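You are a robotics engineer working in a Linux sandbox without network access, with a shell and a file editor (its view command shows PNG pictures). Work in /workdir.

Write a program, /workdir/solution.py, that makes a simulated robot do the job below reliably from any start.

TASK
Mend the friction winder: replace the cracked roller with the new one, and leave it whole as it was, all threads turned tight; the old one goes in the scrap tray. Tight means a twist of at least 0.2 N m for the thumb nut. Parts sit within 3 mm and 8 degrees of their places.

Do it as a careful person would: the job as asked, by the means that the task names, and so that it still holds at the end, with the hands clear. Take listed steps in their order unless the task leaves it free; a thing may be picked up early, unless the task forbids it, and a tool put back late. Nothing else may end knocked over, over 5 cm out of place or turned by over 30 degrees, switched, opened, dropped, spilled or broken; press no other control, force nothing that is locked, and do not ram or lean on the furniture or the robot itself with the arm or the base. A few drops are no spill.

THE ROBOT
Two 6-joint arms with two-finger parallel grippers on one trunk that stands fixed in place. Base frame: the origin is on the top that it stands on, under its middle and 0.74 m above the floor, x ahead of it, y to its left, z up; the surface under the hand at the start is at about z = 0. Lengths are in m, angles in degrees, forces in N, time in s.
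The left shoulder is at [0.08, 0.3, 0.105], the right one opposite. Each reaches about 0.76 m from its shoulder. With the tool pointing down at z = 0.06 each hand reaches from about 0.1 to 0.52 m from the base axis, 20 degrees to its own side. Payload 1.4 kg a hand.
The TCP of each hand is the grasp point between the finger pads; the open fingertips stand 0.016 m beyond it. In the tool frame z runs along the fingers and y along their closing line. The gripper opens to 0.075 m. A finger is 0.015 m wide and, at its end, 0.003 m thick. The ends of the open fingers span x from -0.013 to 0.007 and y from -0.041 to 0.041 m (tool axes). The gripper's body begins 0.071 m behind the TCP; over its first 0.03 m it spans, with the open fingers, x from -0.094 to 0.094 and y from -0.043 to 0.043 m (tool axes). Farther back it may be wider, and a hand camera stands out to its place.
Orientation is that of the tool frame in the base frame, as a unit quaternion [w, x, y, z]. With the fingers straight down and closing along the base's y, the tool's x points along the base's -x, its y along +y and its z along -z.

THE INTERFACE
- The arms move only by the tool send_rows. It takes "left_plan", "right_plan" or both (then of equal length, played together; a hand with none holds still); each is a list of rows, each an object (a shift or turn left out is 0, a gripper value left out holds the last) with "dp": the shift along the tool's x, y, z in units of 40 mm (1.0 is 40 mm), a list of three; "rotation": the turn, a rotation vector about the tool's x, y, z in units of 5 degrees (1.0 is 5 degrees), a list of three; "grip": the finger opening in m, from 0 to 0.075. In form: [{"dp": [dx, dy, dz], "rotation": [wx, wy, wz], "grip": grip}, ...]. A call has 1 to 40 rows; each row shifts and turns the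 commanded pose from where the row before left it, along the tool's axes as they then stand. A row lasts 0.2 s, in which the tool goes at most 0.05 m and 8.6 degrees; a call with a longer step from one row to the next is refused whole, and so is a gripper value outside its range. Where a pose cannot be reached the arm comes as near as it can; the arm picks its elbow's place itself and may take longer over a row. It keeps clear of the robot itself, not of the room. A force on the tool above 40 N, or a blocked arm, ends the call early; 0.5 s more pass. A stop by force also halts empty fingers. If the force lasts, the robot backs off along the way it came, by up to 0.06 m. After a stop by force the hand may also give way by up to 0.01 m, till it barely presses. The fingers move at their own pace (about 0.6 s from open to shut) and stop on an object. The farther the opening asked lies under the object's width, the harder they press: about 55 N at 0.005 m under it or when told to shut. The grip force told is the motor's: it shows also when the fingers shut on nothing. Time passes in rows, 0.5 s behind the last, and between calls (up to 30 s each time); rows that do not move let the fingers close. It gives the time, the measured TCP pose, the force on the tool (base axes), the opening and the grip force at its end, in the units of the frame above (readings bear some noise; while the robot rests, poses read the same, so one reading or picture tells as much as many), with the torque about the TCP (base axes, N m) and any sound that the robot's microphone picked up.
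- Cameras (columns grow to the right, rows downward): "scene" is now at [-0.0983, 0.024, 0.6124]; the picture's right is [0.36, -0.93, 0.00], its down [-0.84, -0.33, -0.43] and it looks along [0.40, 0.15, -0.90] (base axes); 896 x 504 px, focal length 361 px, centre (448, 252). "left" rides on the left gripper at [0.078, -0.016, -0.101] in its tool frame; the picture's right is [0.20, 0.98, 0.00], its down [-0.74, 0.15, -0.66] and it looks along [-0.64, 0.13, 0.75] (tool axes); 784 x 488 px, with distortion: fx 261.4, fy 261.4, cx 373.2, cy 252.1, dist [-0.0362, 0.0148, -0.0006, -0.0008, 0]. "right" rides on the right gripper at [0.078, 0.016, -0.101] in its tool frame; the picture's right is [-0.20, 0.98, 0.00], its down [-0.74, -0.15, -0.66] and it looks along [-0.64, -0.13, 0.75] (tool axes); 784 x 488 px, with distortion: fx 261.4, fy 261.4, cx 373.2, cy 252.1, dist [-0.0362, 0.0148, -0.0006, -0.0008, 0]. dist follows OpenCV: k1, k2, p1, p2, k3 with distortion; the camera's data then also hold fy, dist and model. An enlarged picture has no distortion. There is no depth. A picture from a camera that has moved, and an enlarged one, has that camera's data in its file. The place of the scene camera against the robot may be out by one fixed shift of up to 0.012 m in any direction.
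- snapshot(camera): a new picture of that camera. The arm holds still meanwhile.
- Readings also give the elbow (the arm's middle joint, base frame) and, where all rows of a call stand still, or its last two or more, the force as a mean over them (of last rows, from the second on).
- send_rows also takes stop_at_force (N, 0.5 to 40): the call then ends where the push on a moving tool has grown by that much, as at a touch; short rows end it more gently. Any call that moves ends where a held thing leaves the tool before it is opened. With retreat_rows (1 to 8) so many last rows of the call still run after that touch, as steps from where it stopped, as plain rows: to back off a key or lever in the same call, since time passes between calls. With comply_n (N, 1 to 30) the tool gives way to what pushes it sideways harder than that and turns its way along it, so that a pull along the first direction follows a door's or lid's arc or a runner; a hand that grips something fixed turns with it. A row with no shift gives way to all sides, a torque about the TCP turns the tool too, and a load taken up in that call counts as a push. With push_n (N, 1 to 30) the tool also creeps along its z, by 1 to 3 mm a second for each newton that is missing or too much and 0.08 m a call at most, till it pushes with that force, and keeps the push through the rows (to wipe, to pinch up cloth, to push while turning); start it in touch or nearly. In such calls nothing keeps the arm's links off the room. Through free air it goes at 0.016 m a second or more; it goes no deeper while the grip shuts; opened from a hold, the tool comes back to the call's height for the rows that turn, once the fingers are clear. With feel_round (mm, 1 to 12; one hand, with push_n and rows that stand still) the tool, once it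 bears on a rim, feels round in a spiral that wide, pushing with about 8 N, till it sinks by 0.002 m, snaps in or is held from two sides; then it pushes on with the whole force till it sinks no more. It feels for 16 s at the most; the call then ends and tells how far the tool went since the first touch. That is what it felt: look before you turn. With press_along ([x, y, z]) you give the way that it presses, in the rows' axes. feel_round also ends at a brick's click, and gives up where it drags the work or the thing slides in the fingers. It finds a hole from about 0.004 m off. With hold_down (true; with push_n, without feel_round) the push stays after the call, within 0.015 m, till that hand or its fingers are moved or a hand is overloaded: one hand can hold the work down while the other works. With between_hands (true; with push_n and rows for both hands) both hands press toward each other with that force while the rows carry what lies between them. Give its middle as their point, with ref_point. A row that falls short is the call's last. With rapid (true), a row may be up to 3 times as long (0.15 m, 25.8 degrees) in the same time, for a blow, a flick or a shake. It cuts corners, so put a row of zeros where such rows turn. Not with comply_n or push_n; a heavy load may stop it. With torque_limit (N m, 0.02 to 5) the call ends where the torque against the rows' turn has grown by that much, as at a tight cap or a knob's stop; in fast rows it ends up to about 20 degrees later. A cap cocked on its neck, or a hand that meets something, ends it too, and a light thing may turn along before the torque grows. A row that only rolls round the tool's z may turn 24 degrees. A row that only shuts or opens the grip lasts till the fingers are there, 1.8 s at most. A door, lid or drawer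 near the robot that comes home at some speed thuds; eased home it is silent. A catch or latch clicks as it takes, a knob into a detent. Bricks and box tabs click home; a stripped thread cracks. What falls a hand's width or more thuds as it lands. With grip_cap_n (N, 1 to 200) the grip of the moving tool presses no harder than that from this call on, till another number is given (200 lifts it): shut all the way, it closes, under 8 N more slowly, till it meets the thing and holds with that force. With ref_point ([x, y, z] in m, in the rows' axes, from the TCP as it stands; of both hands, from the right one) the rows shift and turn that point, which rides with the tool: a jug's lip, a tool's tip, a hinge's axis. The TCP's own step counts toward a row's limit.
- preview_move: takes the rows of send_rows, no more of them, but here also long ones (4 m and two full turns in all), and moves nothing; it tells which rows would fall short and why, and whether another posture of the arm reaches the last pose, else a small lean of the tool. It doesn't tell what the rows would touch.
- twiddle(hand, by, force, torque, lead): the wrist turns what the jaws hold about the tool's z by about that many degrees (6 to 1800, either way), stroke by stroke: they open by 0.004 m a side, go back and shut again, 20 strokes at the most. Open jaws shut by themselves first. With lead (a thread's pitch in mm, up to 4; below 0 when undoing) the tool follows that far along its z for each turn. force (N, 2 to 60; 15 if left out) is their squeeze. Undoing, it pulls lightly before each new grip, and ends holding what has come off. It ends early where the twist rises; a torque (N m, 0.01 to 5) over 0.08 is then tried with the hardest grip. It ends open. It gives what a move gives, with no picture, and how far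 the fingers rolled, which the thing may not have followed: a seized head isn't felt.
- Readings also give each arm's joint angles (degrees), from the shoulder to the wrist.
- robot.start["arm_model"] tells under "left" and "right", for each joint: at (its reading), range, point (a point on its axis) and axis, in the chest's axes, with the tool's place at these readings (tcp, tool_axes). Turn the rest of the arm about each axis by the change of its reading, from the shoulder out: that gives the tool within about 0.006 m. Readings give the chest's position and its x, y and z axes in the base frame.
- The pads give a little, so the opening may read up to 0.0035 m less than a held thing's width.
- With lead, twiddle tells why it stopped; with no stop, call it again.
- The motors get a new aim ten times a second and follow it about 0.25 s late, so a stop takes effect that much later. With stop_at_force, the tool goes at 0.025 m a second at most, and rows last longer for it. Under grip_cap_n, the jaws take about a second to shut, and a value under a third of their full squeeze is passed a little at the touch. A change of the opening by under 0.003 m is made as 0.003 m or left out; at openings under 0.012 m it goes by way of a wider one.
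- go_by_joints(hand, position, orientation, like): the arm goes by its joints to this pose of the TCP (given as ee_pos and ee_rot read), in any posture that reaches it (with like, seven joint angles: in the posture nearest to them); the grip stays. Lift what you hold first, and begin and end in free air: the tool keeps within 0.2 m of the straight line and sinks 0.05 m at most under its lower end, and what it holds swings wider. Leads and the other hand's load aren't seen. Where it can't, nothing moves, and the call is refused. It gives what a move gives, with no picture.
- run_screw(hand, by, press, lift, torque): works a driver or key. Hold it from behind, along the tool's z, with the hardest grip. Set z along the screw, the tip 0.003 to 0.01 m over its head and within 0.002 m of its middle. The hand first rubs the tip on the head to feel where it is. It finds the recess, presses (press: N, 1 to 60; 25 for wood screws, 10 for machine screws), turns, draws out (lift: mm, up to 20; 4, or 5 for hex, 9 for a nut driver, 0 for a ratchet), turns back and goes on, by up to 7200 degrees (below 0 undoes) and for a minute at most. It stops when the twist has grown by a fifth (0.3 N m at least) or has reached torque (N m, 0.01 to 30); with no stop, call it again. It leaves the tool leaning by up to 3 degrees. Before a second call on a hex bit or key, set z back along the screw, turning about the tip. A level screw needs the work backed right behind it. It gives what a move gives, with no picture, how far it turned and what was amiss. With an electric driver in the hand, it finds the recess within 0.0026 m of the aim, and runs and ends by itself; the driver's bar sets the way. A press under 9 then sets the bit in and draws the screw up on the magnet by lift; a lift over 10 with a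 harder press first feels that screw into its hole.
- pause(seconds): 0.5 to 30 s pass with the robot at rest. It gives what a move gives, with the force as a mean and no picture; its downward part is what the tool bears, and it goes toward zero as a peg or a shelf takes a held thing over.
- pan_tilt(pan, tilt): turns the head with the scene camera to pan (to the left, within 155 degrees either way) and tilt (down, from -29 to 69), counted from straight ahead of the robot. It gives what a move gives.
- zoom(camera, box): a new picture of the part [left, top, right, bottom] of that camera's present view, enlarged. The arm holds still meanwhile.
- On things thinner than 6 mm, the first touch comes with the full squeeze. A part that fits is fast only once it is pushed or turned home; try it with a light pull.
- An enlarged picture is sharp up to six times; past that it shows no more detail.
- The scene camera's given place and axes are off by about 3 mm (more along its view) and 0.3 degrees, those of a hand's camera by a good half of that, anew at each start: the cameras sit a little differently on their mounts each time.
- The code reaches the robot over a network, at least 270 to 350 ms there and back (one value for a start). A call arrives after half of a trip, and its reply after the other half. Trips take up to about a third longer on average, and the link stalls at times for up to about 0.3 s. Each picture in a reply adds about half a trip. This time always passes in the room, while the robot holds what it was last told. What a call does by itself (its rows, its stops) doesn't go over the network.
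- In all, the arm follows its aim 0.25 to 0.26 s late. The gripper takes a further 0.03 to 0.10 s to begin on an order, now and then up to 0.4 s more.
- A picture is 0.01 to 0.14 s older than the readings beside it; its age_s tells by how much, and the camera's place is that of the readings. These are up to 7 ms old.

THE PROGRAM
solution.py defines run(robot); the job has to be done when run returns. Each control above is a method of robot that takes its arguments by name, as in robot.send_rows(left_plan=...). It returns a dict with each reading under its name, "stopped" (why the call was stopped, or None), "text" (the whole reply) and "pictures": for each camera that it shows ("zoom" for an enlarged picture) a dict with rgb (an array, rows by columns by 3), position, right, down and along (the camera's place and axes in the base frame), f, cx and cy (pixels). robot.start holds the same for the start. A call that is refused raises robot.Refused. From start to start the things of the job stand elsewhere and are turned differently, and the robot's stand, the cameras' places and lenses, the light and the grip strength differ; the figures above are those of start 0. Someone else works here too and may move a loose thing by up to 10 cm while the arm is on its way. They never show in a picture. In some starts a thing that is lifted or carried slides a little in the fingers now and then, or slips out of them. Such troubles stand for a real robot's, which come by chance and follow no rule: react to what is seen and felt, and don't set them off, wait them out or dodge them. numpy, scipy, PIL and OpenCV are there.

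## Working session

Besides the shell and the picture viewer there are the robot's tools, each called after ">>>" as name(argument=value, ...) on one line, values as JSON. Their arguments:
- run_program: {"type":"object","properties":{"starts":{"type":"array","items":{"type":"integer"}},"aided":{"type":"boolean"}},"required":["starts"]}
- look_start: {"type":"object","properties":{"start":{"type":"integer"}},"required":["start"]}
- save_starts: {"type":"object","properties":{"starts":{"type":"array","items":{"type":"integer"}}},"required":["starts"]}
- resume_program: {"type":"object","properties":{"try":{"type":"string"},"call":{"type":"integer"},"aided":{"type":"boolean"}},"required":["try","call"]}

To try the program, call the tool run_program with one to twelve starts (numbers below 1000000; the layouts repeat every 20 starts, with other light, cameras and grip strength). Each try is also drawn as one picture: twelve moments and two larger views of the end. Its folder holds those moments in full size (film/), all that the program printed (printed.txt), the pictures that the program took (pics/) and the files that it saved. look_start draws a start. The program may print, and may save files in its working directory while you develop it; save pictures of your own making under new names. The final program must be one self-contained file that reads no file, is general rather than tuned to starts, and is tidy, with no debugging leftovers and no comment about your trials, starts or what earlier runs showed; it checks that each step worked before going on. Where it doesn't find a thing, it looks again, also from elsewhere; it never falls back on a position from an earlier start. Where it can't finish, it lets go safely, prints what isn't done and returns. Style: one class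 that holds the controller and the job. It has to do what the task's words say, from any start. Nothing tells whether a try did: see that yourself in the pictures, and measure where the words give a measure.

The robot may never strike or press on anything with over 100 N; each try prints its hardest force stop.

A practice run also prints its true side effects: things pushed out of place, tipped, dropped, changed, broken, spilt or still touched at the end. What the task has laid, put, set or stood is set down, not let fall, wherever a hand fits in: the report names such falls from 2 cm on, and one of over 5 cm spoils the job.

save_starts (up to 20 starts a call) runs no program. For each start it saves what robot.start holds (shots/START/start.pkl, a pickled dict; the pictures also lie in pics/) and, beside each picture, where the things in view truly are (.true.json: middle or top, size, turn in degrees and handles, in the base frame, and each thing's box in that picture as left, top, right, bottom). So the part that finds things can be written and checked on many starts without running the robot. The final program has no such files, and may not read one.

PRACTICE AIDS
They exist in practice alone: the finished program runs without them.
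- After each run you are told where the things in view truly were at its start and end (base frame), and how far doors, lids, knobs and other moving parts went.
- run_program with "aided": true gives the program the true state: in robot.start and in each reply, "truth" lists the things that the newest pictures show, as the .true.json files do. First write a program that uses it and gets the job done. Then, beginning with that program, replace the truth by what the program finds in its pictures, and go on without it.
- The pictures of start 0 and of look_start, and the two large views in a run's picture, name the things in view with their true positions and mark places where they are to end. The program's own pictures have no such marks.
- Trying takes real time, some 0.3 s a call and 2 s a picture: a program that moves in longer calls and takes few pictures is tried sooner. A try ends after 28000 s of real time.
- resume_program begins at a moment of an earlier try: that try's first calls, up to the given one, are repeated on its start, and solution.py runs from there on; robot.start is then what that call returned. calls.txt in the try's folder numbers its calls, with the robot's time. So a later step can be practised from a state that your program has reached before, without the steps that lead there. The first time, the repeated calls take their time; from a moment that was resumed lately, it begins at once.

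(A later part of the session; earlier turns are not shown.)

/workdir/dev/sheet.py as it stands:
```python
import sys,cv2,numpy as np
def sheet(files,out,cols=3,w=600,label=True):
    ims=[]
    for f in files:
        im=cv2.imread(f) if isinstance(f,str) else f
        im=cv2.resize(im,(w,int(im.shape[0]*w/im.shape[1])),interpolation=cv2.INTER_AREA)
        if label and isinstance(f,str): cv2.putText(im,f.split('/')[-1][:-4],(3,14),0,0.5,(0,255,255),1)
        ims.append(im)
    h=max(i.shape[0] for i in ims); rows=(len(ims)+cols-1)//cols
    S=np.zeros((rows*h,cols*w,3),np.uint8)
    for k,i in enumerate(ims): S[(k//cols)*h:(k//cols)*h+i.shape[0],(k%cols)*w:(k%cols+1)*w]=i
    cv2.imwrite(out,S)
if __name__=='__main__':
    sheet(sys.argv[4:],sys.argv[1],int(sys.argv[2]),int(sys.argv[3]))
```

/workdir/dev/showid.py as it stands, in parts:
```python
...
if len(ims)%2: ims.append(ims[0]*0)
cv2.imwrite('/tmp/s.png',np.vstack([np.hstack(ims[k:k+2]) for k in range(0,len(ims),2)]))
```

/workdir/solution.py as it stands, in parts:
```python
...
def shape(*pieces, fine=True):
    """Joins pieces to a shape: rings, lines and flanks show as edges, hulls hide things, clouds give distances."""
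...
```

View /workdir/runs/046_start146/film.png

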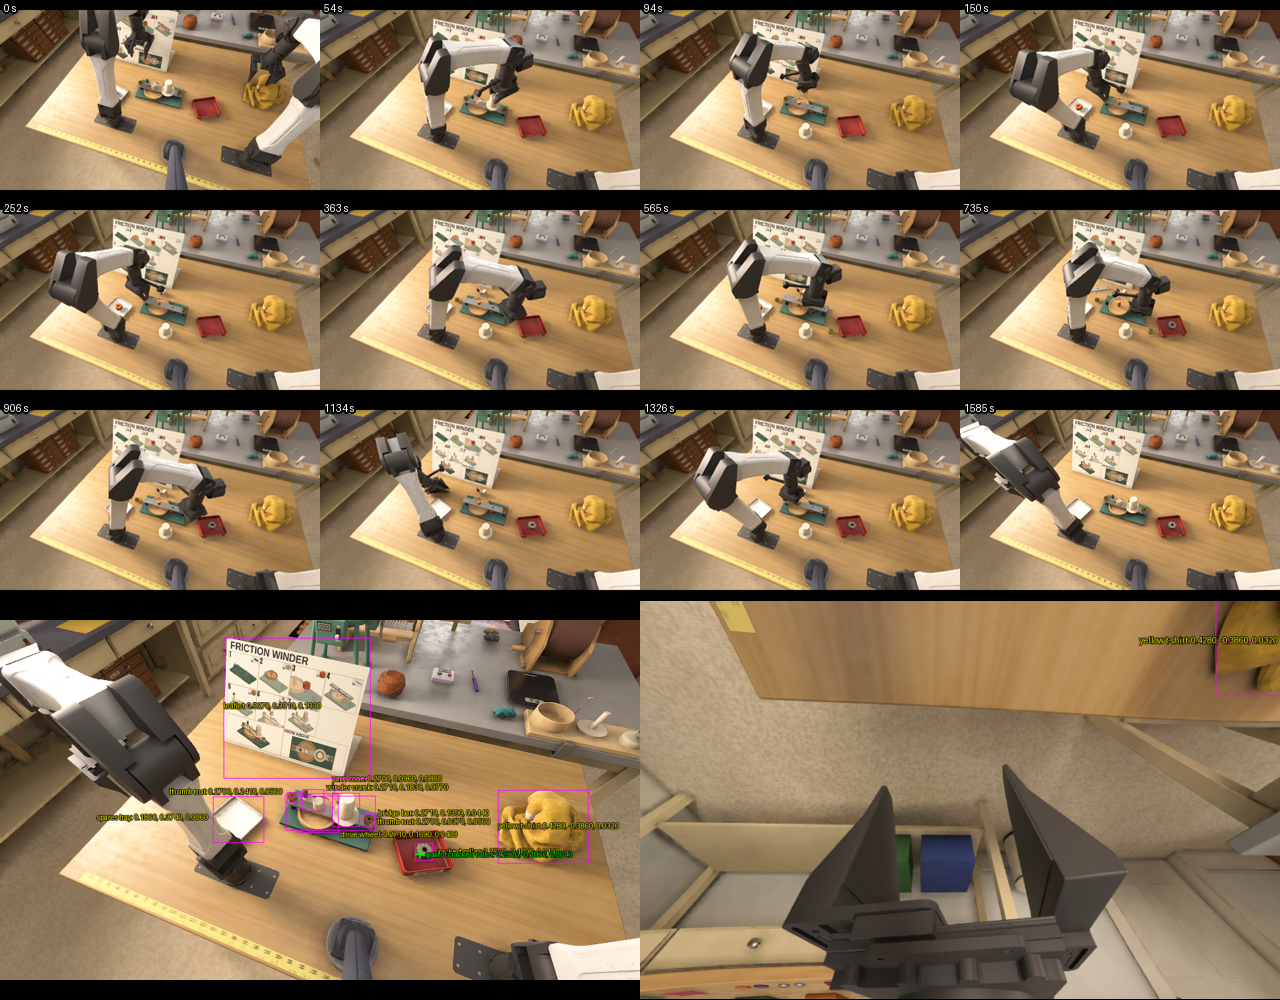

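>>> run_program(starts=[161,162,164,165,167,168,170,172,173,175,176,178])

```text
start 161: the program ran to its end; ended at 1411 s after 750 calls; force stops 0; side effects: none; picture: runs/047_start161/film.png
truly, at the start (base frame, m): drive wheel middle [0.27, 0.22, 0.04], turned -90.0 degrees; bridge bar middle [0.27, 0.19, 0.044], turned -90.0 degrees; thumb nut middle [0.27, 0.292, 0.056], turned -90.0 degrees; thumb nut middle [0.27, 0.088, 0.056], turned -90.0 degrees; winder crank middle [0.27, 0.234, 0.077], turned -90.0 degrees; yarn cone middle [0.27, 0.146, 0.086], turned -90.0 degrees; winder scrap top [0.267, -0.075, 0.004], turned -97.0 degrees; yellow t-shirt middle [0.428, -0.336, 0.032], its own corners (two of the hem, then the upper outer ends) [[0.349, -0.34, 0.001], [0.421, -0.332, 0.001], [0.477, -0.434, 0.001], [0.373, -0.259, 0.001]], the middle of its top edge [0.512, -0.358, 0.005], 20% lying open; winder base middle [0.27, 0.19, 0.032], turned -90.0 degrees; leaflet middle [0.536, 0.485, 0.133], turned -93.0 degrees; spares tray middle [0.199, 0.416, 0.006], turned -98.0 degrees; scrap tray middle [0.267, -0.075, 0.014], turned -97.0 degrees; yarn guide middle [0.787, 0.342, 0.224], slid to -0.0 (shut 0.0, open 0.012)
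truly, at the end (base frame, m): drive wheel middle [0.271, 0.22, 0.04], turned -89.0 degrees; bridge bar middle [0.271, 0.189, 0.044], turned -90.0 degrees; thumb nut middle [0.271, 0.292, 0.056], turned 55.0 degrees; thumb nut middle [0.27, 0.088, 0.056], turned 98.0 degrees; winder crank middle [0.271, 0.234, 0.077], turned -90.0 degrees; yarn cone middle [0.27, 0.146, 0.086], turned -89.0 degrees; cracked roller middle [0.274, -0.081, 0.015], turned -60.0 degrees; winder scrap top [0.267, -0.075, 0.004], turned -97.0 degrees; spares tray middle [0.199, 0.416, 0.006], turned -98.0 degrees; yellow t-shirt middle [0.428, -0.336, 0.032], its own corners (two of the hem, then the upper outer ends) [[0.349, -0.34, 0.001], [0.421, -0.332, 0.001], [0.477, -0.434, 0.001], [0.373, -0.259, 0.001]], the middle of its top edge [0.512, -0.358, 0.005], 20% lying open; winder base middle [0.271, 0.19, 0.032], turned -90.0 degrees; leaflet middle [0.536, 0.485, 0.133], turned -93.0 degrees
truly, parts that move: yarn guide slides from 0 (shut) to 12 (open) mm: -0 at the start, -0 to -0 on the way, -0 at the end
The winder is mended.

start 162: the program ran to its end; ended at 1347 s after 715 calls; force stops 0; side effects: none; picture: runs/047_start162/film.png
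truly, at the start (base frame, m): drive wheel middle [0.27, 0.17, 0.04], turned -90.0 degrees; new roller middle [0.236, 0.369, 0.015], turned -116.0 degrees; bridge bar middle [0.27, 0.14, 0.044], turned -90.0 degrees; thumb nut middle [0.27, 0.242, 0.056], turned -90.0 degrees; thumb nut middle [0.27, 0.038, 0.056], turned -90.0 degrees; winder crank middle [0.27, 0.184, 0.077], turned -90.0 degrees; yarn cone middle [0.27, 0.096, 0.086], turned -90.0 degrees; winder scrap top [0.279, -0.128, 0.004], turned -119.0 degrees; yellow t-shirt middle [0.428, -0.386, 0.032], its own corners (two of the hem, then the upper outer ends) [[0.349, -0.39, 0.001], [0.421, -0.382, 0.001], [0.477, -0.484, 0.001], [0.373, -0.309, 0.001]], the middle of its top edge [0.512, -0.408, 0.005], 20% lying open; leaflet middle [0.53, 0.301, 0.133], turned -87.0 degrees; spares tray middle [0.236, 0.369, 0.006], turned -116.0 degrees; winder base middle [0.27, 0.14, 0.032], turned -90.0 degrees; scrap tray middle [0.279, -0.128, 0.014], turned -119.0 degrees
truly, at the end (base frame, m): drive wheel middle [0.268, 0.169, 0.04], turned -90.0 degrees; bridge bar middle [0.269, 0.139, 0.044], turned -90.0 degrees; thumb nut middle [0.268, 0.241, 0.056], turned 67.0 degrees; thumb nut middle [0.269, 0.037, 0.056], turned 70.0 degrees; winder crank middle [0.269, 0.183, 0.077], turned -91.0 degrees; yarn cone middle [0.269, 0.096, 0.086], turned -90.0 degrees; cracked roller middle [0.286, -0.136, 0.015], turned -62.0 degrees; winder scrap top [0.279, -0.128, 0.004], turned -119.0 degrees; spares tray middle [0.236, 0.369, 0.006], turned -116.0 degrees; yellow t-shirt middle [0.428, -0.386, 0.032], its own corners (two of the hem, then the upper outer ends) [[0.349, -0.39, 0.001], [0.421, -0.382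, 0.001], [0.477, -0.484, 0.001], [0.373, -0.309, 0.001]], the middle of its top edge [0.512, -0.408, 0.005], 20% lying open; scrap tray middle [0.279, -0.128, 0.014], turned -119.0 degrees
The winder is mended.

start 164: the program ran to its end; ended at 1350 s after 712 calls; force stops 0; side effects: none; picture: runs/047_start164/film.png
truly, at the start (base frame, m): drive wheel middle [0.27, 0.22, 0.04], turned -90.0 degrees; bridge bar middle [0.27, 0.19, 0.044], turned -90.0 degrees; thumb nut middle [0.27, 0.292, 0.056], turned -90.0 degrees; thumb nut middle [0.27, 0.088, 0.056], turned -90.0 degrees; winder crank middle [0.27, 0.234, 0.077], turned -90.0 degrees; yarn cone middle [0.27, 0.146, 0.086], turned -90.0 degrees; winder scrap top [0.193, -0.04, 0.004], turned -113.0 degrees; yellow t-shirt middle [0.428, -0.336, 0.032], its own corners (two of the hem, then the upper outer ends) [[0.349, -0.34, 0.001], [0.421, -0.332, 0.001], [0.477, -0.434, 0.001], [0.373, -0.259, 0.001]], the middle of its top edge [0.512, -0.358, 0.005], 20% lying open; winder base middle [0.27, 0.19, 0.032], turned -90.0 degrees; leaflet middle [0.591, 0.351, 0.133], turned -92.0 degrees; spares tray middle [0.211, 0.433, 0.006], turned -76.0 degrees; scrap tray middle [0.193, -0.04, 0.014], turned -113.0 degrees
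truly, at the end (base frame, m): drive wheel middle [0.27, 0.22, 0.04], turned -89.0 degrees; bridge bar middle [0.27, 0.189, 0.044], turned -89.0 degrees; thumb nut middle [0.269, 0.292, 0.056], turned 60.0 degrees; thumb nut middle [0.271, 0.088, 0.056], turned 71.0 degrees; winder crank middle [0.27, 0.234, 0.077], turned -90.0 degrees; yarn cone middle [0.27, 0.146, 0.086], turned 166.0 degrees; cracked roller middle [0.199, -0.042, 0.015], turned -70.0 degrees; winder scrap top [0.193, -0.04, 0.004], turned -113.0 degrees; spares tray middle [0.21, 0.433, 0.006], turned -76.0 degrees; yellow t-shirt middle [0.428, -0.336, 0.032], its own corners (two of the hem, then the upper outer ends) [[0.349, -0.34, 0.001], [0.421, -0.332, 0.001], [0.477, -0.434, 0.001], [0.373, -0.259, 0.001]], the middle of its top edge [0.512, -0.358, 0.005], 20% lying open; winder base middle [0.27, 0.19, 0.032], turned -90.0 degrees
The winder is mended.

start 165: the program ran to its end; ended at 1516 s after 773 calls; force stops 0; side effects: none; picture: runs/047_start165/film.png
truly, at the start (base frame, m): drive wheel middle [0.27, 0.17, 0.04], turned -90.0 degrees; new roller middle [0.221, 0.35, 0.015], turned -97.0 degrees; bridge bar middle [0.27, 0.14, 0.044], turned -90.0 degrees; thumb nut middle [0.27, 0.242, 0.056], turned -90.0 degrees; thumb nut middle [0.27, 0.038, 0.056], turned -90.0 degrees; winder crank middle [0.27, 0.184, 0.077], turned -90.0 degrees; yarn cone middle [0.27, 0.096, 0.086], turned -90.0 degrees; winder scrap top [0.19, -0.07, 0.004], turned 141.0 degrees; yellow t-shirt middle [0.428, -0.386, 0.032], its own corners (two of the hem, then the upper outer ends) [[0.349, -0.39, 0.001], [0.421, -0.382, 0.001], [0.477, -0.484, 0.001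], [0.373, -0.309, 0.001]], the middle of its top edge [0.512, -0.408, 0.005], 20% lying open; leaflet middle [0.531, 0.419, 0.133], turned -89.0 degrees; spares tray middle [0.221, 0.35, 0.006], turned -97.0 degrees; winder base middle [0.27, 0.14, 0.032], turned -90.0 degrees; scrap tray middle [0.19, -0.07, 0.014], turned 141.0 degrees; yarn guide middle [0.787, 0.292, 0.224], slid to -0.0 (shut 0.0, open 0.012)
truly, at the end (base frame, m): drive wheel middle [0.269, 0.167, 0.04], turned -88.0 degrees; bridge bar middle [0.27, 0.136, 0.044], turned -88.0 degrees; thumb nut middle [0.266, 0.239, 0.056], turned 66.0 degrees; thumb nut middle [0.272, 0.035, 0.056], turned 49.0 degrees; winder crank middle [0.268, 0.181, 0.077], turned -89.0 degrees; yarn cone middle [0.271, 0.093, 0.086], turned -89.0 degrees; cracked roller middle [0.194, -0.073, 0.015], turned -68.0 degrees; winder scrap top [0.19, -0.07, 0.004], turned 141.0 degrees; spares tray middle [0.221, 0.35, 0.006], turned -97.0 degrees; yellow t-shirt middle [0.428, -0.386, 0.032], its own corners (two of the hem, then the upper outer ends) [[0.349, -0.39, 0.001], [0.421, -0.382, 0.001], [0.477, -0.484, 0.001], [0.373, -0.309, 0.001]], the middle of its top edge [0.512, -0.408, 0.005], 20% lying open; leaflet middle [0.531, 0.419, 0.133], turned -89.0 degrees
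truly, parts that move: yarn guide slides from 0 (shut) to 12 (open) mm: -0 at the start, -0 to -0 on the way, -0 at the end
Mishap: the cone-end nut isn't where it was.
The winder is mended.

start 167: the program ran to its end; ended at 1421 s after 760 calls; force stops 0; side effects: none; picture: runs/047_start167/film.png
truly, at the start (base frame, m): drive wheel middle [0.27, 0.17, 0.04], turned -90.0 degrees; new roller middle [0.292, 0.359, 0.015], turned -94.0 degrees; bridge bar middle [0.27, 0.14, 0.044], turned -90.0 degrees; thumb nut middle [0.27, 0.242, 0.056], turned -90.0 degrees; thumb nut middle [0.27, 0.038, 0.056], turned -90.0 degrees; winder crank middle [0.27, 0.184, 0.077], turned -90.0 degrees; yarn cone middle [0.27, 0.096, 0.086], turned -90.0 degrees; winder scrap top [0.272, -0.099, 0.004], turned -97.0 degrees; yellow t-shirt middle [0.428, -0.386, 0.032], its own corners (two of the hem, then the upper outer ends) [[0.349, -0.39, 0.001], [0.421, -0.382, 0.001], [0.477, -0.484, 0.001], [0.373, -0.309, 0.001]], the middle of its top edge [0.512, -0.408, 0.005], 20% lying open; spares tray middle [0.292, 0.359, 0.006], turned -94.0 degrees; leaflet middle [0.596, 0.285, 0.133], turned -89.0 degrees; winder base middle [0.27, 0.14, 0.032], turned -90.0 degrees; scrap tray middle [0.272, -0.099, 0.014], turned -97.0 degrees
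truly, at the end (base frame, m): drive wheel middle [0.27, 0.168, 0.04], turned -89.0 degrees; new roller middle [0.27, 0.094, 0.025], turned 164.0 degrees; bridge bar middle [0.27, 0.138, 0.044], turned -89.0 degrees; thumb nut middle [0.269, 0.24, 0.056], turned 63.0 degrees; thumb nut middle [0.271, 0.036, 0.056], turned 66.0 degrees; winder crank middle [0.269, 0.182, 0.077], turned -90.0 degrees; yarn cone middle [0.27, 0.095, 0.086], turned -90.0 degrees; cracked roller middle [0.277, -0.103, 0.015], turned -61.0 degrees; winder scrap top [0.272, -0.099, 0.004], turned -97.0 degrees; spares tray middle [0.293, 0.358, 0.006], turned -94.0 degrees; yellow t-shirt middle [0.428, -0.386, 0.032], its own corners (two of the hem, then the upper outer ends) [[0.349, -0.39, 0.001], [0.421, -0.382, 0.001], [0.477, -0.484, 0.001], [0.373, -0.309, 0.001]], the middle of its top edge [0.512, -0.408, 0.005], 20% lying open; winder base middle [0.27, 0.138, 0.032], turned -89.0 degrees
The winder is mended.

start 168: the program ran to its end; ended at 1398 s after 742 calls; force stops 0; side effects: none; picture: runs/047_start168/film.png
truly, at the start (base frame, m): drive wheel middle [0.22, 0.17, 0.04], turned -90.0 degrees; new roller middle [0.206, 0.351, 0.015], turned -77.0 degrees; bridge bar middle [0.22, 0.14, 0.044], turned -90.0 degrees; thumb nut middle [0.22, 0.242, 0.056], turned -90.0 degrees; thumb nut middle [0.22, 0.038, 0.056], turned -90.0 degrees; winder crank middle [0.22, 0.184, 0.077], turned -90.0 degrees; yarn cone middle [0.22, 0.096, 0.086], turned -90.0 degrees; winder scrap top [0.198, -0.114, 0.004], turned -109.0 degrees; yellow t-shirt middle [0.378, -0.386, 0.032], its own corners (two of the hem, then the upper outer ends) [[0.299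, -0.39, 0.001], [0.371, -0.382, 0.001], [0.427, -0.484, 0.001], [0.323, -0.309, 0.001]], the middle of its top edge [0.462, -0.408, 0.005], 20% lying open; leaflet middle [0.528, 0.441, 0.133], turned -91.0 degrees; spares tray middle [0.206, 0.351, 0.006], turned -77.0 degrees; winder base middle [0.22, 0.14, 0.032], turned -90.0 degrees; scrap tray middle [0.198, -0.114, 0.014], turned -109.0 degrees; mini skein middle [0.81, -0.3, 0.037], turned -70.0 degrees
truly, at the end (base frame, m): drive wheel middle [0.221, 0.17, 0.04], turned -91.0 degrees; bridge bar middle [0.221, 0.139, 0.044], turned -90.0 degrees; thumb nut middle [0.221, 0.242, 0.056], turned 67.0 degrees; thumb nut middle [0.22, 0.038, 0.056], turned 5.0 degrees; winder crank middle [0.221, 0.184, 0.077], turned -91.0 degrees; yarn cone middle [0.22, 0.096, 0.086], turned -89.0 degrees; cracked roller middle [0.202, -0.119, 0.015], turned -70.0 degrees; winder scrap top [0.198, -0.114, 0.004], turned -109.0 degrees; spares tray middle [0.206, 0.351, 0.006], turned -77.0 degrees; yellow t-shirt middle [0.378, -0.386, 0.032], its own corners (two of the hem, then the upper outer ends) [[0.299, -0.39, 0.001], [0.371, -0.382, 0.001], [0.427, -0.484, 0.001], [0.323, -0.309, 0.001]], the middle of its top edge [0.462, -0.408, 0.005], 20% lying open; leaflet middle [0.528, 0.441, 0.133], turned -91.0 degrees; winder base middle [0.221, 0.14, 0.032], turned -90.0 degrees; scrap tray middle [0.198, -0.114, 0.014], turned -109.0 degrees
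Mishap: the bar has left the fingers.
Mishap: the bar isn't where it was.
The winder is mended.

start 170: the program ran to its end; ended at 1460 s after 758 calls; force stops 0; side effects: none; picture: runs/047_start170/film.png
truly, at the start (base frame, m): drive wheel middle [0.27, 0.22, 0.04], turned -90.0 degrees; bridge bar middle [0.27, 0.19, 0.044], turned -90.0 degrees; thumb nut middle [0.27, 0.292, 0.056], turned -90.0 degrees; thumb nut middle [0.27, 0.088, 0.056], turned -90.0 degrees; winder crank middle [0.27, 0.234, 0.077], turned -90.0 degrees; yarn cone middle [0.27, 0.146, 0.086], turned -90.0 degrees; winder scrap top [0.285, -0.076, 0.004], turned -84.0 degrees; yellow t-shirt middle [0.428, -0.336, 0.032], its own corners (two of the hem, then the upper outer ends) [[0.349, -0.34, 0.001], [0.421, -0.332, 0.001], [0.477, -0.434, 0.001], [0.373, -0.259, 0.001]], the middle of its top edge [0.512, -0.358, 0.005], 20% lying open; leaflet middle [0.553, 0.36, 0.133], turned -85.0 degrees; winder base middle [0.27, 0.19, 0.032], turned -90.0 degrees; spares tray middle [0.216, 0.415, 0.006], turned -112.0 degrees; scrap tray middle [0.285, -0.076, 0.014], turned -84.0 degrees
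truly, at the end (base frame, m): drive wheel middle [0.269, 0.219, 0.04], turned -90.0 degrees; bridge bar middle [0.27, 0.189, 0.044], turned -89.0 degrees; thumb nut middle [0.269, 0.291, 0.056], turned 54.0 degrees; thumb nut middle [0.27, 0.087, 0.056], turned 41.0 degrees; winder crank middle [0.269, 0.233, 0.077], turned -90.0 degrees; yarn cone middle [0.27, 0.145, 0.086], turned -89.0 degrees; cracked roller middle [0.29, -0.078, 0.015], turned -59.0 degrees; winder scrap top [0.285, -0.076, 0.004], turned -84.0 degrees; spares tray middle [0.216, 0.415, 0.006], turned -112.0 degrees; yellow t-shirt middle [0.428, -0.336, 0.032], its own corners (two of the hem, then the upper outer ends) [[0.349, -0.34, 0.001], [0.421, -0.332, 0.001], [0.477, -0.434, 0.001], [0.373, -0.259, 0.001]], the middle of its top edge [0.512, -0.358, 0.005], 20% lying open; winder base middle [0.269, 0.189, 0.032], turned -90.0 degrees
The winder is mended.

start 172: the program ran to its end; ended at 1328 s after 734 calls; force stops 0; side effects: none; picture: runs/047_start172/film.png
truly, at the start (base frame, m): drive wheel middle [0.27, 0.17, 0.04], turned -90.0 degrees; new roller middle [0.222, 0.361, 0.015], turned -107.0 degrees; bridge bar middle [0.27, 0.14, 0.044], turned -90.0 degrees; thumb nut middle [0.27, 0.242, 0.056], turned -90.0 degrees; thumb nut middle [0.27, 0.038, 0.056], turned -90.0 degrees; winder crank middle [0.27, 0.184, 0.077], turned -90.0 degrees; yarn cone middle [0.27, 0.096, 0.086], turned -90.0 degrees; winder scrap top [0.275, -0.125, 0.004], turned -110.0 degrees; yellow t-shirt middle [0.428, -0.386, 0.032], its own corners (two of the hem, then the upper outer ends) [[0.349, -0.39, 0.001], [0.421, -0.382, 0.001], [0.477, -0.484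, 0.001], [0.373, -0.309, 0.001]], the middle of its top edge [0.512, -0.408, 0.005], 20% lying open; leaflet middle [0.534, 0.397, 0.133], turned -94.0 degrees; spares tray middle [0.222, 0.361, 0.006], turned -107.0 degrees; winder base middle [0.27, 0.14, 0.032], turned -90.0 degrees; scrap tray middle [0.275, -0.125, 0.014], turned -110.0 degrees; yarn guide middle [0.787, 0.292, 0.224], slid to -0.0 (shut 0.0, open 0.012)
truly, at the end (base frame, m): drive wheel middle [0.269, 0.17, 0.04], turned -89.0 degrees; bridge bar middle [0.269, 0.14, 0.044], turned -89.0 degrees; thumb nut middle [0.268, 0.242, 0.056], turned 68.0 degrees; thumb nut middle [0.27, 0.038, 0.056], turned 85.0 degrees; winder crank middle [0.269, 0.184, 0.077], turned -91.0 degrees; yarn cone middle [0.27, 0.096, 0.086], turned -90.0 degrees; cracked roller middle [0.283, -0.132, 0.015], turned -62.0 degrees; winder scrap top [0.275, -0.125, 0.004], turned -110.0 degrees; spares tray middle [0.222, 0.361, 0.006], turned -107.0 degrees; yellow t-shirt middle [0.428, -0.386, 0.032], its own corners (two of the hem, then the upper outer ends) [[0.349, -0.39, 0.001], [0.421, -0.382, 0.001], [0.477, -0.484, 0.001], [0.373, -0.309, 0.001]], the middle of its top edge [0.512, -0.408, 0.005], 20% lying open; winder base middle [0.269, 0.14, 0.032], turned -89.0 degrees; leaflet middle [0.534, 0.397, 0.133], turned -94.0 degrees
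truly, parts that move: yarn guide slides from 0 (shut) to 12 (open) mm: -0 at the start, -0 to -0 on the way, -0 at the end
The winder is mended.

start 173: the program ran to its end; ended at 1465 s after 733 calls; force stops 0; side effects: none; picture: runs/047_start173/film.png
truly, at the start (base frame, m): drive wheel middle [0.27, 0.17, 0.04], turned -90.0 degrees; new roller middle [0.228, 0.384, 0.015], turned -126.0 degrees; bridge bar middle [0.27, 0.14, 0.044], turned -90.0 degrees; thumb nut middle [0.27, 0.242, 0.056], turned -90.0 degrees; thumb nut middle [0.27, 0.038, 0.056], turned -90.0 degrees; winder crank middle [0.27, 0.184, 0.077], turned -90.0 degrees; yarn cone middle [0.27, 0.096, 0.086], turned -90.0 degrees; winder scrap top [0.233, -0.109, 0.004], turned -96.0 degrees; yellow t-shirt middle [0.428, -0.386, 0.032], its own corners (two of the hem, then the upper outer ends) [[0.349, -0.39, 0.001], [0.421, -0.382, 0.001], [0.477, -0.484, 0.001], [0.373, -0.309, 0.001]], the middle of its top edge [0.512, -0.408, 0.005], 20% lying open; leaflet middle [0.528, 0.425, 0.133], turned -98.0 degrees; spares tray middle [0.228, 0.384, 0.006], turned -126.0 degrees; winder base middle [0.27, 0.14, 0.032], turned -90.0 degrees; scrap tray middle [0.233, -0.109, 0.014], turned -96.0 degrees
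truly, at the end (base frame, m): drive wheel middle [0.271, 0.171, 0.04], turned -90.0 degrees; bridge bar middle [0.271, 0.141, 0.044], turned -91.0 degrees; thumb nut middle [0.271, 0.243, 0.056], turned 66.0 degrees; thumb nut middle [0.27, 0.039, 0.056], turned 71.0 degrees; winder crank middle [0.271, 0.185, 0.077], turned -91.0 degrees; yarn cone middle [0.27, 0.097, 0.086], turned -90.0 degrees; cracked roller middle [0.238, -0.112, 0.015], turned -67.0 degrees; winder scrap top [0.233, -0.109, 0.004], turned -96.0 degrees; spares tray middle [0.228, 0.384, 0.006], turned -126.0 degrees; yellow t-shirt middle [0.428, -0.386, 0.032], its own corners (two of the hem, then the upper outer ends) [[0.349, -0.39, 0.001], [0.421, -0.382, 0.001], [0.477, -0.484, 0.001], [0.373, -0.309, 0.001]], the middle of its top edge [0.512, -0.408, 0.005], 20% lying open; leaflet middle [0.528, 0.425, 0.133], turned -98.0 degrees; winder base middle [0.271, 0.141, 0.032], turned -90.0 degrees
The winder is mended.

start 175: the program ran to its end; ended at 1374 s after 740 calls; force stops 0; side effects: none; picture: runs/047_start175/film.png
truly, at the start (base frame, m): drive wheel middle [0.22, 0.22, 0.04], turned -90.0 degrees; bridge bar middle [0.22, 0.19, 0.044], turned -90.0 degrees; thumb nut middle [0.22, 0.292, 0.056], turned -90.0 degrees; thumb nut middle [0.22, 0.088, 0.056], turned -90.0 degrees; winder crank middle [0.22, 0.234, 0.077], turned -90.0 degrees; yarn cone middle [0.22, 0.146, 0.086], turned -90.0 degrees; winder scrap top [0.178, -0.035, 0.004], turned 163.0 degrees; yellow t-shirt middle [0.378, -0.336, 0.032], its own corners (two of the hem, then the upper outer ends) [[0.299, -0.34, 0.001], [0.371, -0.332, 0.001], [0.427, -0.434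, 0.001], [0.323, -0.259, 0.001]], the middle of its top edge [0.462, -0.358, 0.005], 20% lying open; leaflet middle [0.553, 0.355, 0.133], turned -89.0 degrees; winder base middle [0.22, 0.19, 0.032], turned -90.0 degrees; spares tray middle [0.188, 0.425, 0.006], turned -71.0 degrees; scrap tray middle [0.178, -0.035, 0.014], turned 163.0 degrees; mini skein middle [0.81, -0.25, 0.037], turned -70.0 degrees
truly, at the end (base frame, m): drive wheel middle [0.221, 0.22, 0.04], turned -90.0 degrees; bridge bar middle [0.221, 0.19, 0.044], turned -90.0 degrees; thumb nut middle [0.221, 0.292, 0.056], turned 56.0 degrees; thumb nut middle [0.221, 0.088, 0.056], turned 67.0 degrees; winder crank middle [0.222, 0.234, 0.077], turned -91.0 degrees; yarn cone middle [0.221, 0.147, 0.086], turned -89.0 degrees; cracked roller middle [0.182, -0.038, 0.015], turned -68.0 degrees; winder scrap top [0.178, -0.035, 0.004], turned 163.0 degrees; spares tray middle [0.188, 0.425, 0.006], turned -71.0 degrees; yellow t-shirt middle [0.378, -0.336, 0.032], its own corners (two of the hem, then the upper outer ends) [[0.299, -0.34, 0.001], [0.371, -0.332, 0.001], [0.427, -0.434, 0.001], [0.323, -0.259, 0.001]], the middle of its top edge [0.462, -0.358, 0.005], 20% lying open; winder base middle [0.221, 0.19, 0.032], turned -90.0 degrees
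Mishap: the cone isn't where it was.
The winder is mended.

start 176: the program ran to its end; ended at 1403 s after 778 calls; force stops 0; side effects: none; picture: runs/047_start176/film.png
truly, at the start (base frame, m): drive wheel middle [0.22, 0.17, 0.04], turned -90.0 degrees; new roller middle [0.186, 0.366, 0.015], turned -95.0 degrees; bridge bar middle [0.22, 0.14, 0.044], turned -90.0 degrees; thumb nut middle [0.22, 0.242, 0.056], turned -90.0 degrees; thumb nut middle [0.22, 0.038, 0.056], turned -90.0 degrees; winder crank middle [0.22, 0.184, 0.077], turned -90.0 degrees; yarn cone middle [0.22, 0.096, 0.086], turned -90.0 degrees; winder scrap top [0.157, -0.132, 0.004], turned -70.0 degrees; yellow t-shirt middle [0.378, -0.386, 0.032], its own corners (two of the hem, then the upper outer ends) [[0.299, -0.39, 0.001], [0.371, -0.382, 0.001], [0.427, -0.484, 0.001], [0.323, -0.309, 0.001]], the middle of its top edge [0.462, -0.408, 0.005], 20% lying open; leaflet middle [0.48, 0.291, 0.133], turned -107.0 degrees; spares tray middle [0.186, 0.366, 0.006], turned -95.0 degrees; winder base middle [0.22, 0.14, 0.032], turned -90.0 degrees; scrap tray middle [0.157, -0.132, 0.014], turned -70.0 degrees; mini skein middle [0.81, -0.3, 0.037], turned -70.0 degrees
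truly, at the end (base frame, m): drive wheel middle [0.22, 0.169, 0.04], turned -90.0 degrees; new roller middle [0.22, 0.096, 0.025], turned 129.0 degrees; bridge bar middle [0.22, 0.14, 0.044], turned -90.0 degrees; thumb nut middle [0.219, 0.241, 0.056], turned 85.0 degrees; thumb nut middle [0.221, 0.037, 0.056], turned 56.0 degrees; winder crank middle [0.22, 0.183, 0.077], turned -90.0 degrees; yarn cone middle [0.22, 0.096, 0.086], turned -88.0 degrees; cracked roller middle [0.16, -0.14, 0.015], turned -76.0 degrees; winder scrap top [0.157, -0.132, 0.004], turned -70.0 degrees; spares tray middle [0.186, 0.366, 0.006], turned -95.0 degrees; yellow t-shirt middle [0.378, -0.386, 0.032], its own corners (two of the hem, then the upper outer ends) [[0.299, -0.39, 0.001], [0.371, -0.382, 0.001], [0.427, -0.484, 0.001], [0.323, -0.309, 0.001]], the middle of its top edge [0.462, -0.408, 0.005], 20% lying open; scrap tray middle [0.157, -0.132, 0.014], turned -70.0 degrees; winder base middle [0.22, 0.139, 0.032], turned -89.0 degrees; leaflet middle [0.48, 0.291, 0.133], turned -107.0 degrees
Mishap: the bar isn't where it was.
The winder is mended.

start 178: the program ran to its end; ended at 1461 s after 764 calls; force stops 0; side effects: none; picture: runs/047_start178/film.png
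truly, at the start (base frame, m): drive wheel middle [0.22, 0.17, 0.04], turned -90.0 degrees; new roller middle [0.225, 0.382, 0.015], turned -108.0 degrees; bridge bar middle [0.22, 0.14, 0.044], turned -90.0 degrees; thumb nut middle [0.22, 0.242, 0.056], turned -90.0 degrees; thumb nut middle [0.22, 0.038, 0.056], turned -90.0 degrees; winder crank middle [0.22, 0.184, 0.077], turned -90.0 degrees; yarn cone middle [0.22, 0.096, 0.086], turned -90.0 degrees; winder scrap top [0.188, -0.128, 0.004], turned -97.0 degrees; yellow t-shirt middle [0.378, -0.386, 0.032], its own corners (two of the hem, then the upper outer ends) [[0.299, -0.39, 0.001], [0.371, -0.382, 0.001], [0.427, -0.484, 0.001], [0.323, -0.309, 0.001]], the middle of its top edge [0.462, -0.408, 0.005], 20% lying open; leaflet middle [0.544, 0.444, 0.133], turned -91.0 degrees; spares tray middle [0.225, 0.382, 0.006], turned -108.0 degrees; winder base middle [0.22, 0.14, 0.032], turned -90.0 degrees; scrap tray middle [0.188, -0.128, 0.014], turned -97.0 degrees; mini skein middle [0.81, -0.3, 0.037], turned -70.0 degrees
truly, at the end (base frame, m): drive wheel middle [0.221, 0.17, 0.04], turned -90.0 degrees; bridge bar middle [0.221, 0.14, 0.044], turned -90.0 degrees; thumb nut middle [0.221, 0.242, 0.056], turned 73.0 degrees; thumb nut middle [0.221, 0.038, 0.056], turned 23.0 degrees; winder crank middle [0.221, 0.184, 0.077], turned -91.0 degrees; yarn cone middle [0.221, 0.097, 0.086], turned -90.0 degrees; cracked roller middle [0.192, -0.134, 0.015], turned -72.0 degrees; winder scrap top [0.188, -0.128, 0.004], turned -97.0 degrees; spares tray middle [0.225, 0.382, 0.006], turned -108.0 degrees; yellow t-shirt middle [0.378, -0.386, 0.032], its own corners (two of the hem, then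 the upper outer ends) [[0.299, -0.39, 0.001], [0.371, -0.382, 0.001], [0.427, -0.484, 0.001], [0.323, -0.309, 0.001]], the middle of its top edge [0.462, -0.408, 0.005], 20% lying open; scrap tray middle [0.188, -0.128, 0.014], turned -97.0 degrees; winder base middle [0.221, 0.14, 0.032], turned -90.0 degrees; leaflet middle [0.544, 0.444, 0.133], turned -91.0 degrees
Mishap: the bar has left the fingers.
The winder is mended.
```

```bash
cd /workdir && cat > /tmp/t5.py <<'E'
import glob,cv2,sys,numpy as np
sys.path.insert(0,'dev')
from sheet import sheet
ims=[]
for d in sorted(glob.glob('runs/046_*')+glob.glob('runs/047_*')):
    im=cv2.imread(sorted(glob.glob(d+'/film/*.png'))[-1]); h,w=im.shape[:2]
    c=cv2.resize(im[int(.38*h):int(.80*h),int(.30*w):int(.80*w)],None,fx=1,fy=1).copy()
    c=cv2.resize(c,(420,int(420*c.shape[0]/c.shape[1]))); cv2.putText(c,d.split('start')[1],(4,16),0,.6,(0,0,0),2); ims.append(c)
sheet(ims,'/tmp/s.png',4,420)
E
python3 /tmp/t5.py; grep -A7 "tighten" runs/045_start129/log.txt | grep -o "tighten.*\|Tz [-0-9.]* w[0-9.]*" | tr '\n' ' '; echo; for d in runs/034_* runs/035_*; do awk '/^fit cone$/{f=1} f&&/snap/{s=1} END{printf "%s ", f?(s?"snap":"NOSNAP"):"-"}' $d/log.txt; done; echo; cmp solution.py final_v1.py && cmp solution.py runs/047_start178/solution.py && echo same
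```

```text
tighten cone-end nut Tz 0.15 w24.3 Tz 0.29 w24.3 Tz 0.30 w24.3 Tz 0.34 w24.3 Tz 0.35 w24.3 Tz 0.41 w24.3 Tz 0.47 w24.3 tighten crank-end nut Tz 0.15 w24.3 Tz 0.28 w24.3 Tz 0.45 w24.3 Tz 0.34 w24.3 Tz 0.45 w24.3 Tz -0.13 w24.3 Tz -0.01 w39.4 
snap snap snap snap - snap snap - snap snap snap snap snap snap 
same
```

View /tmp/s.png

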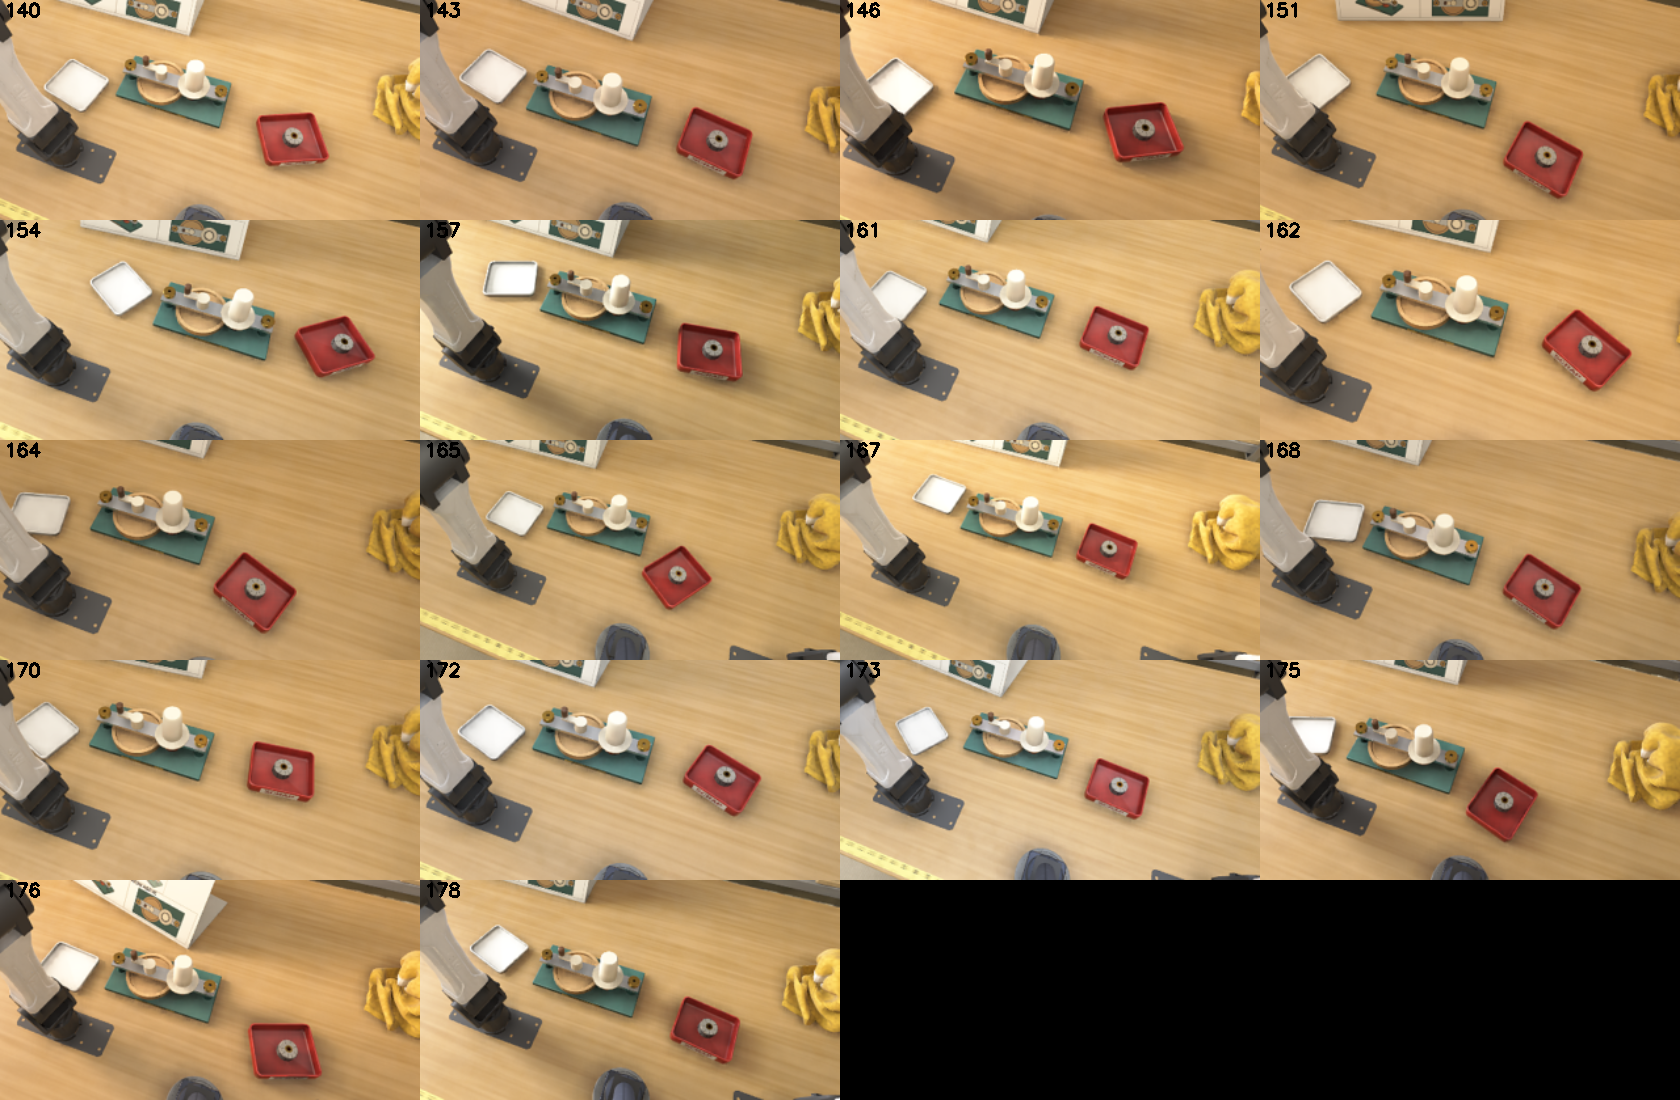

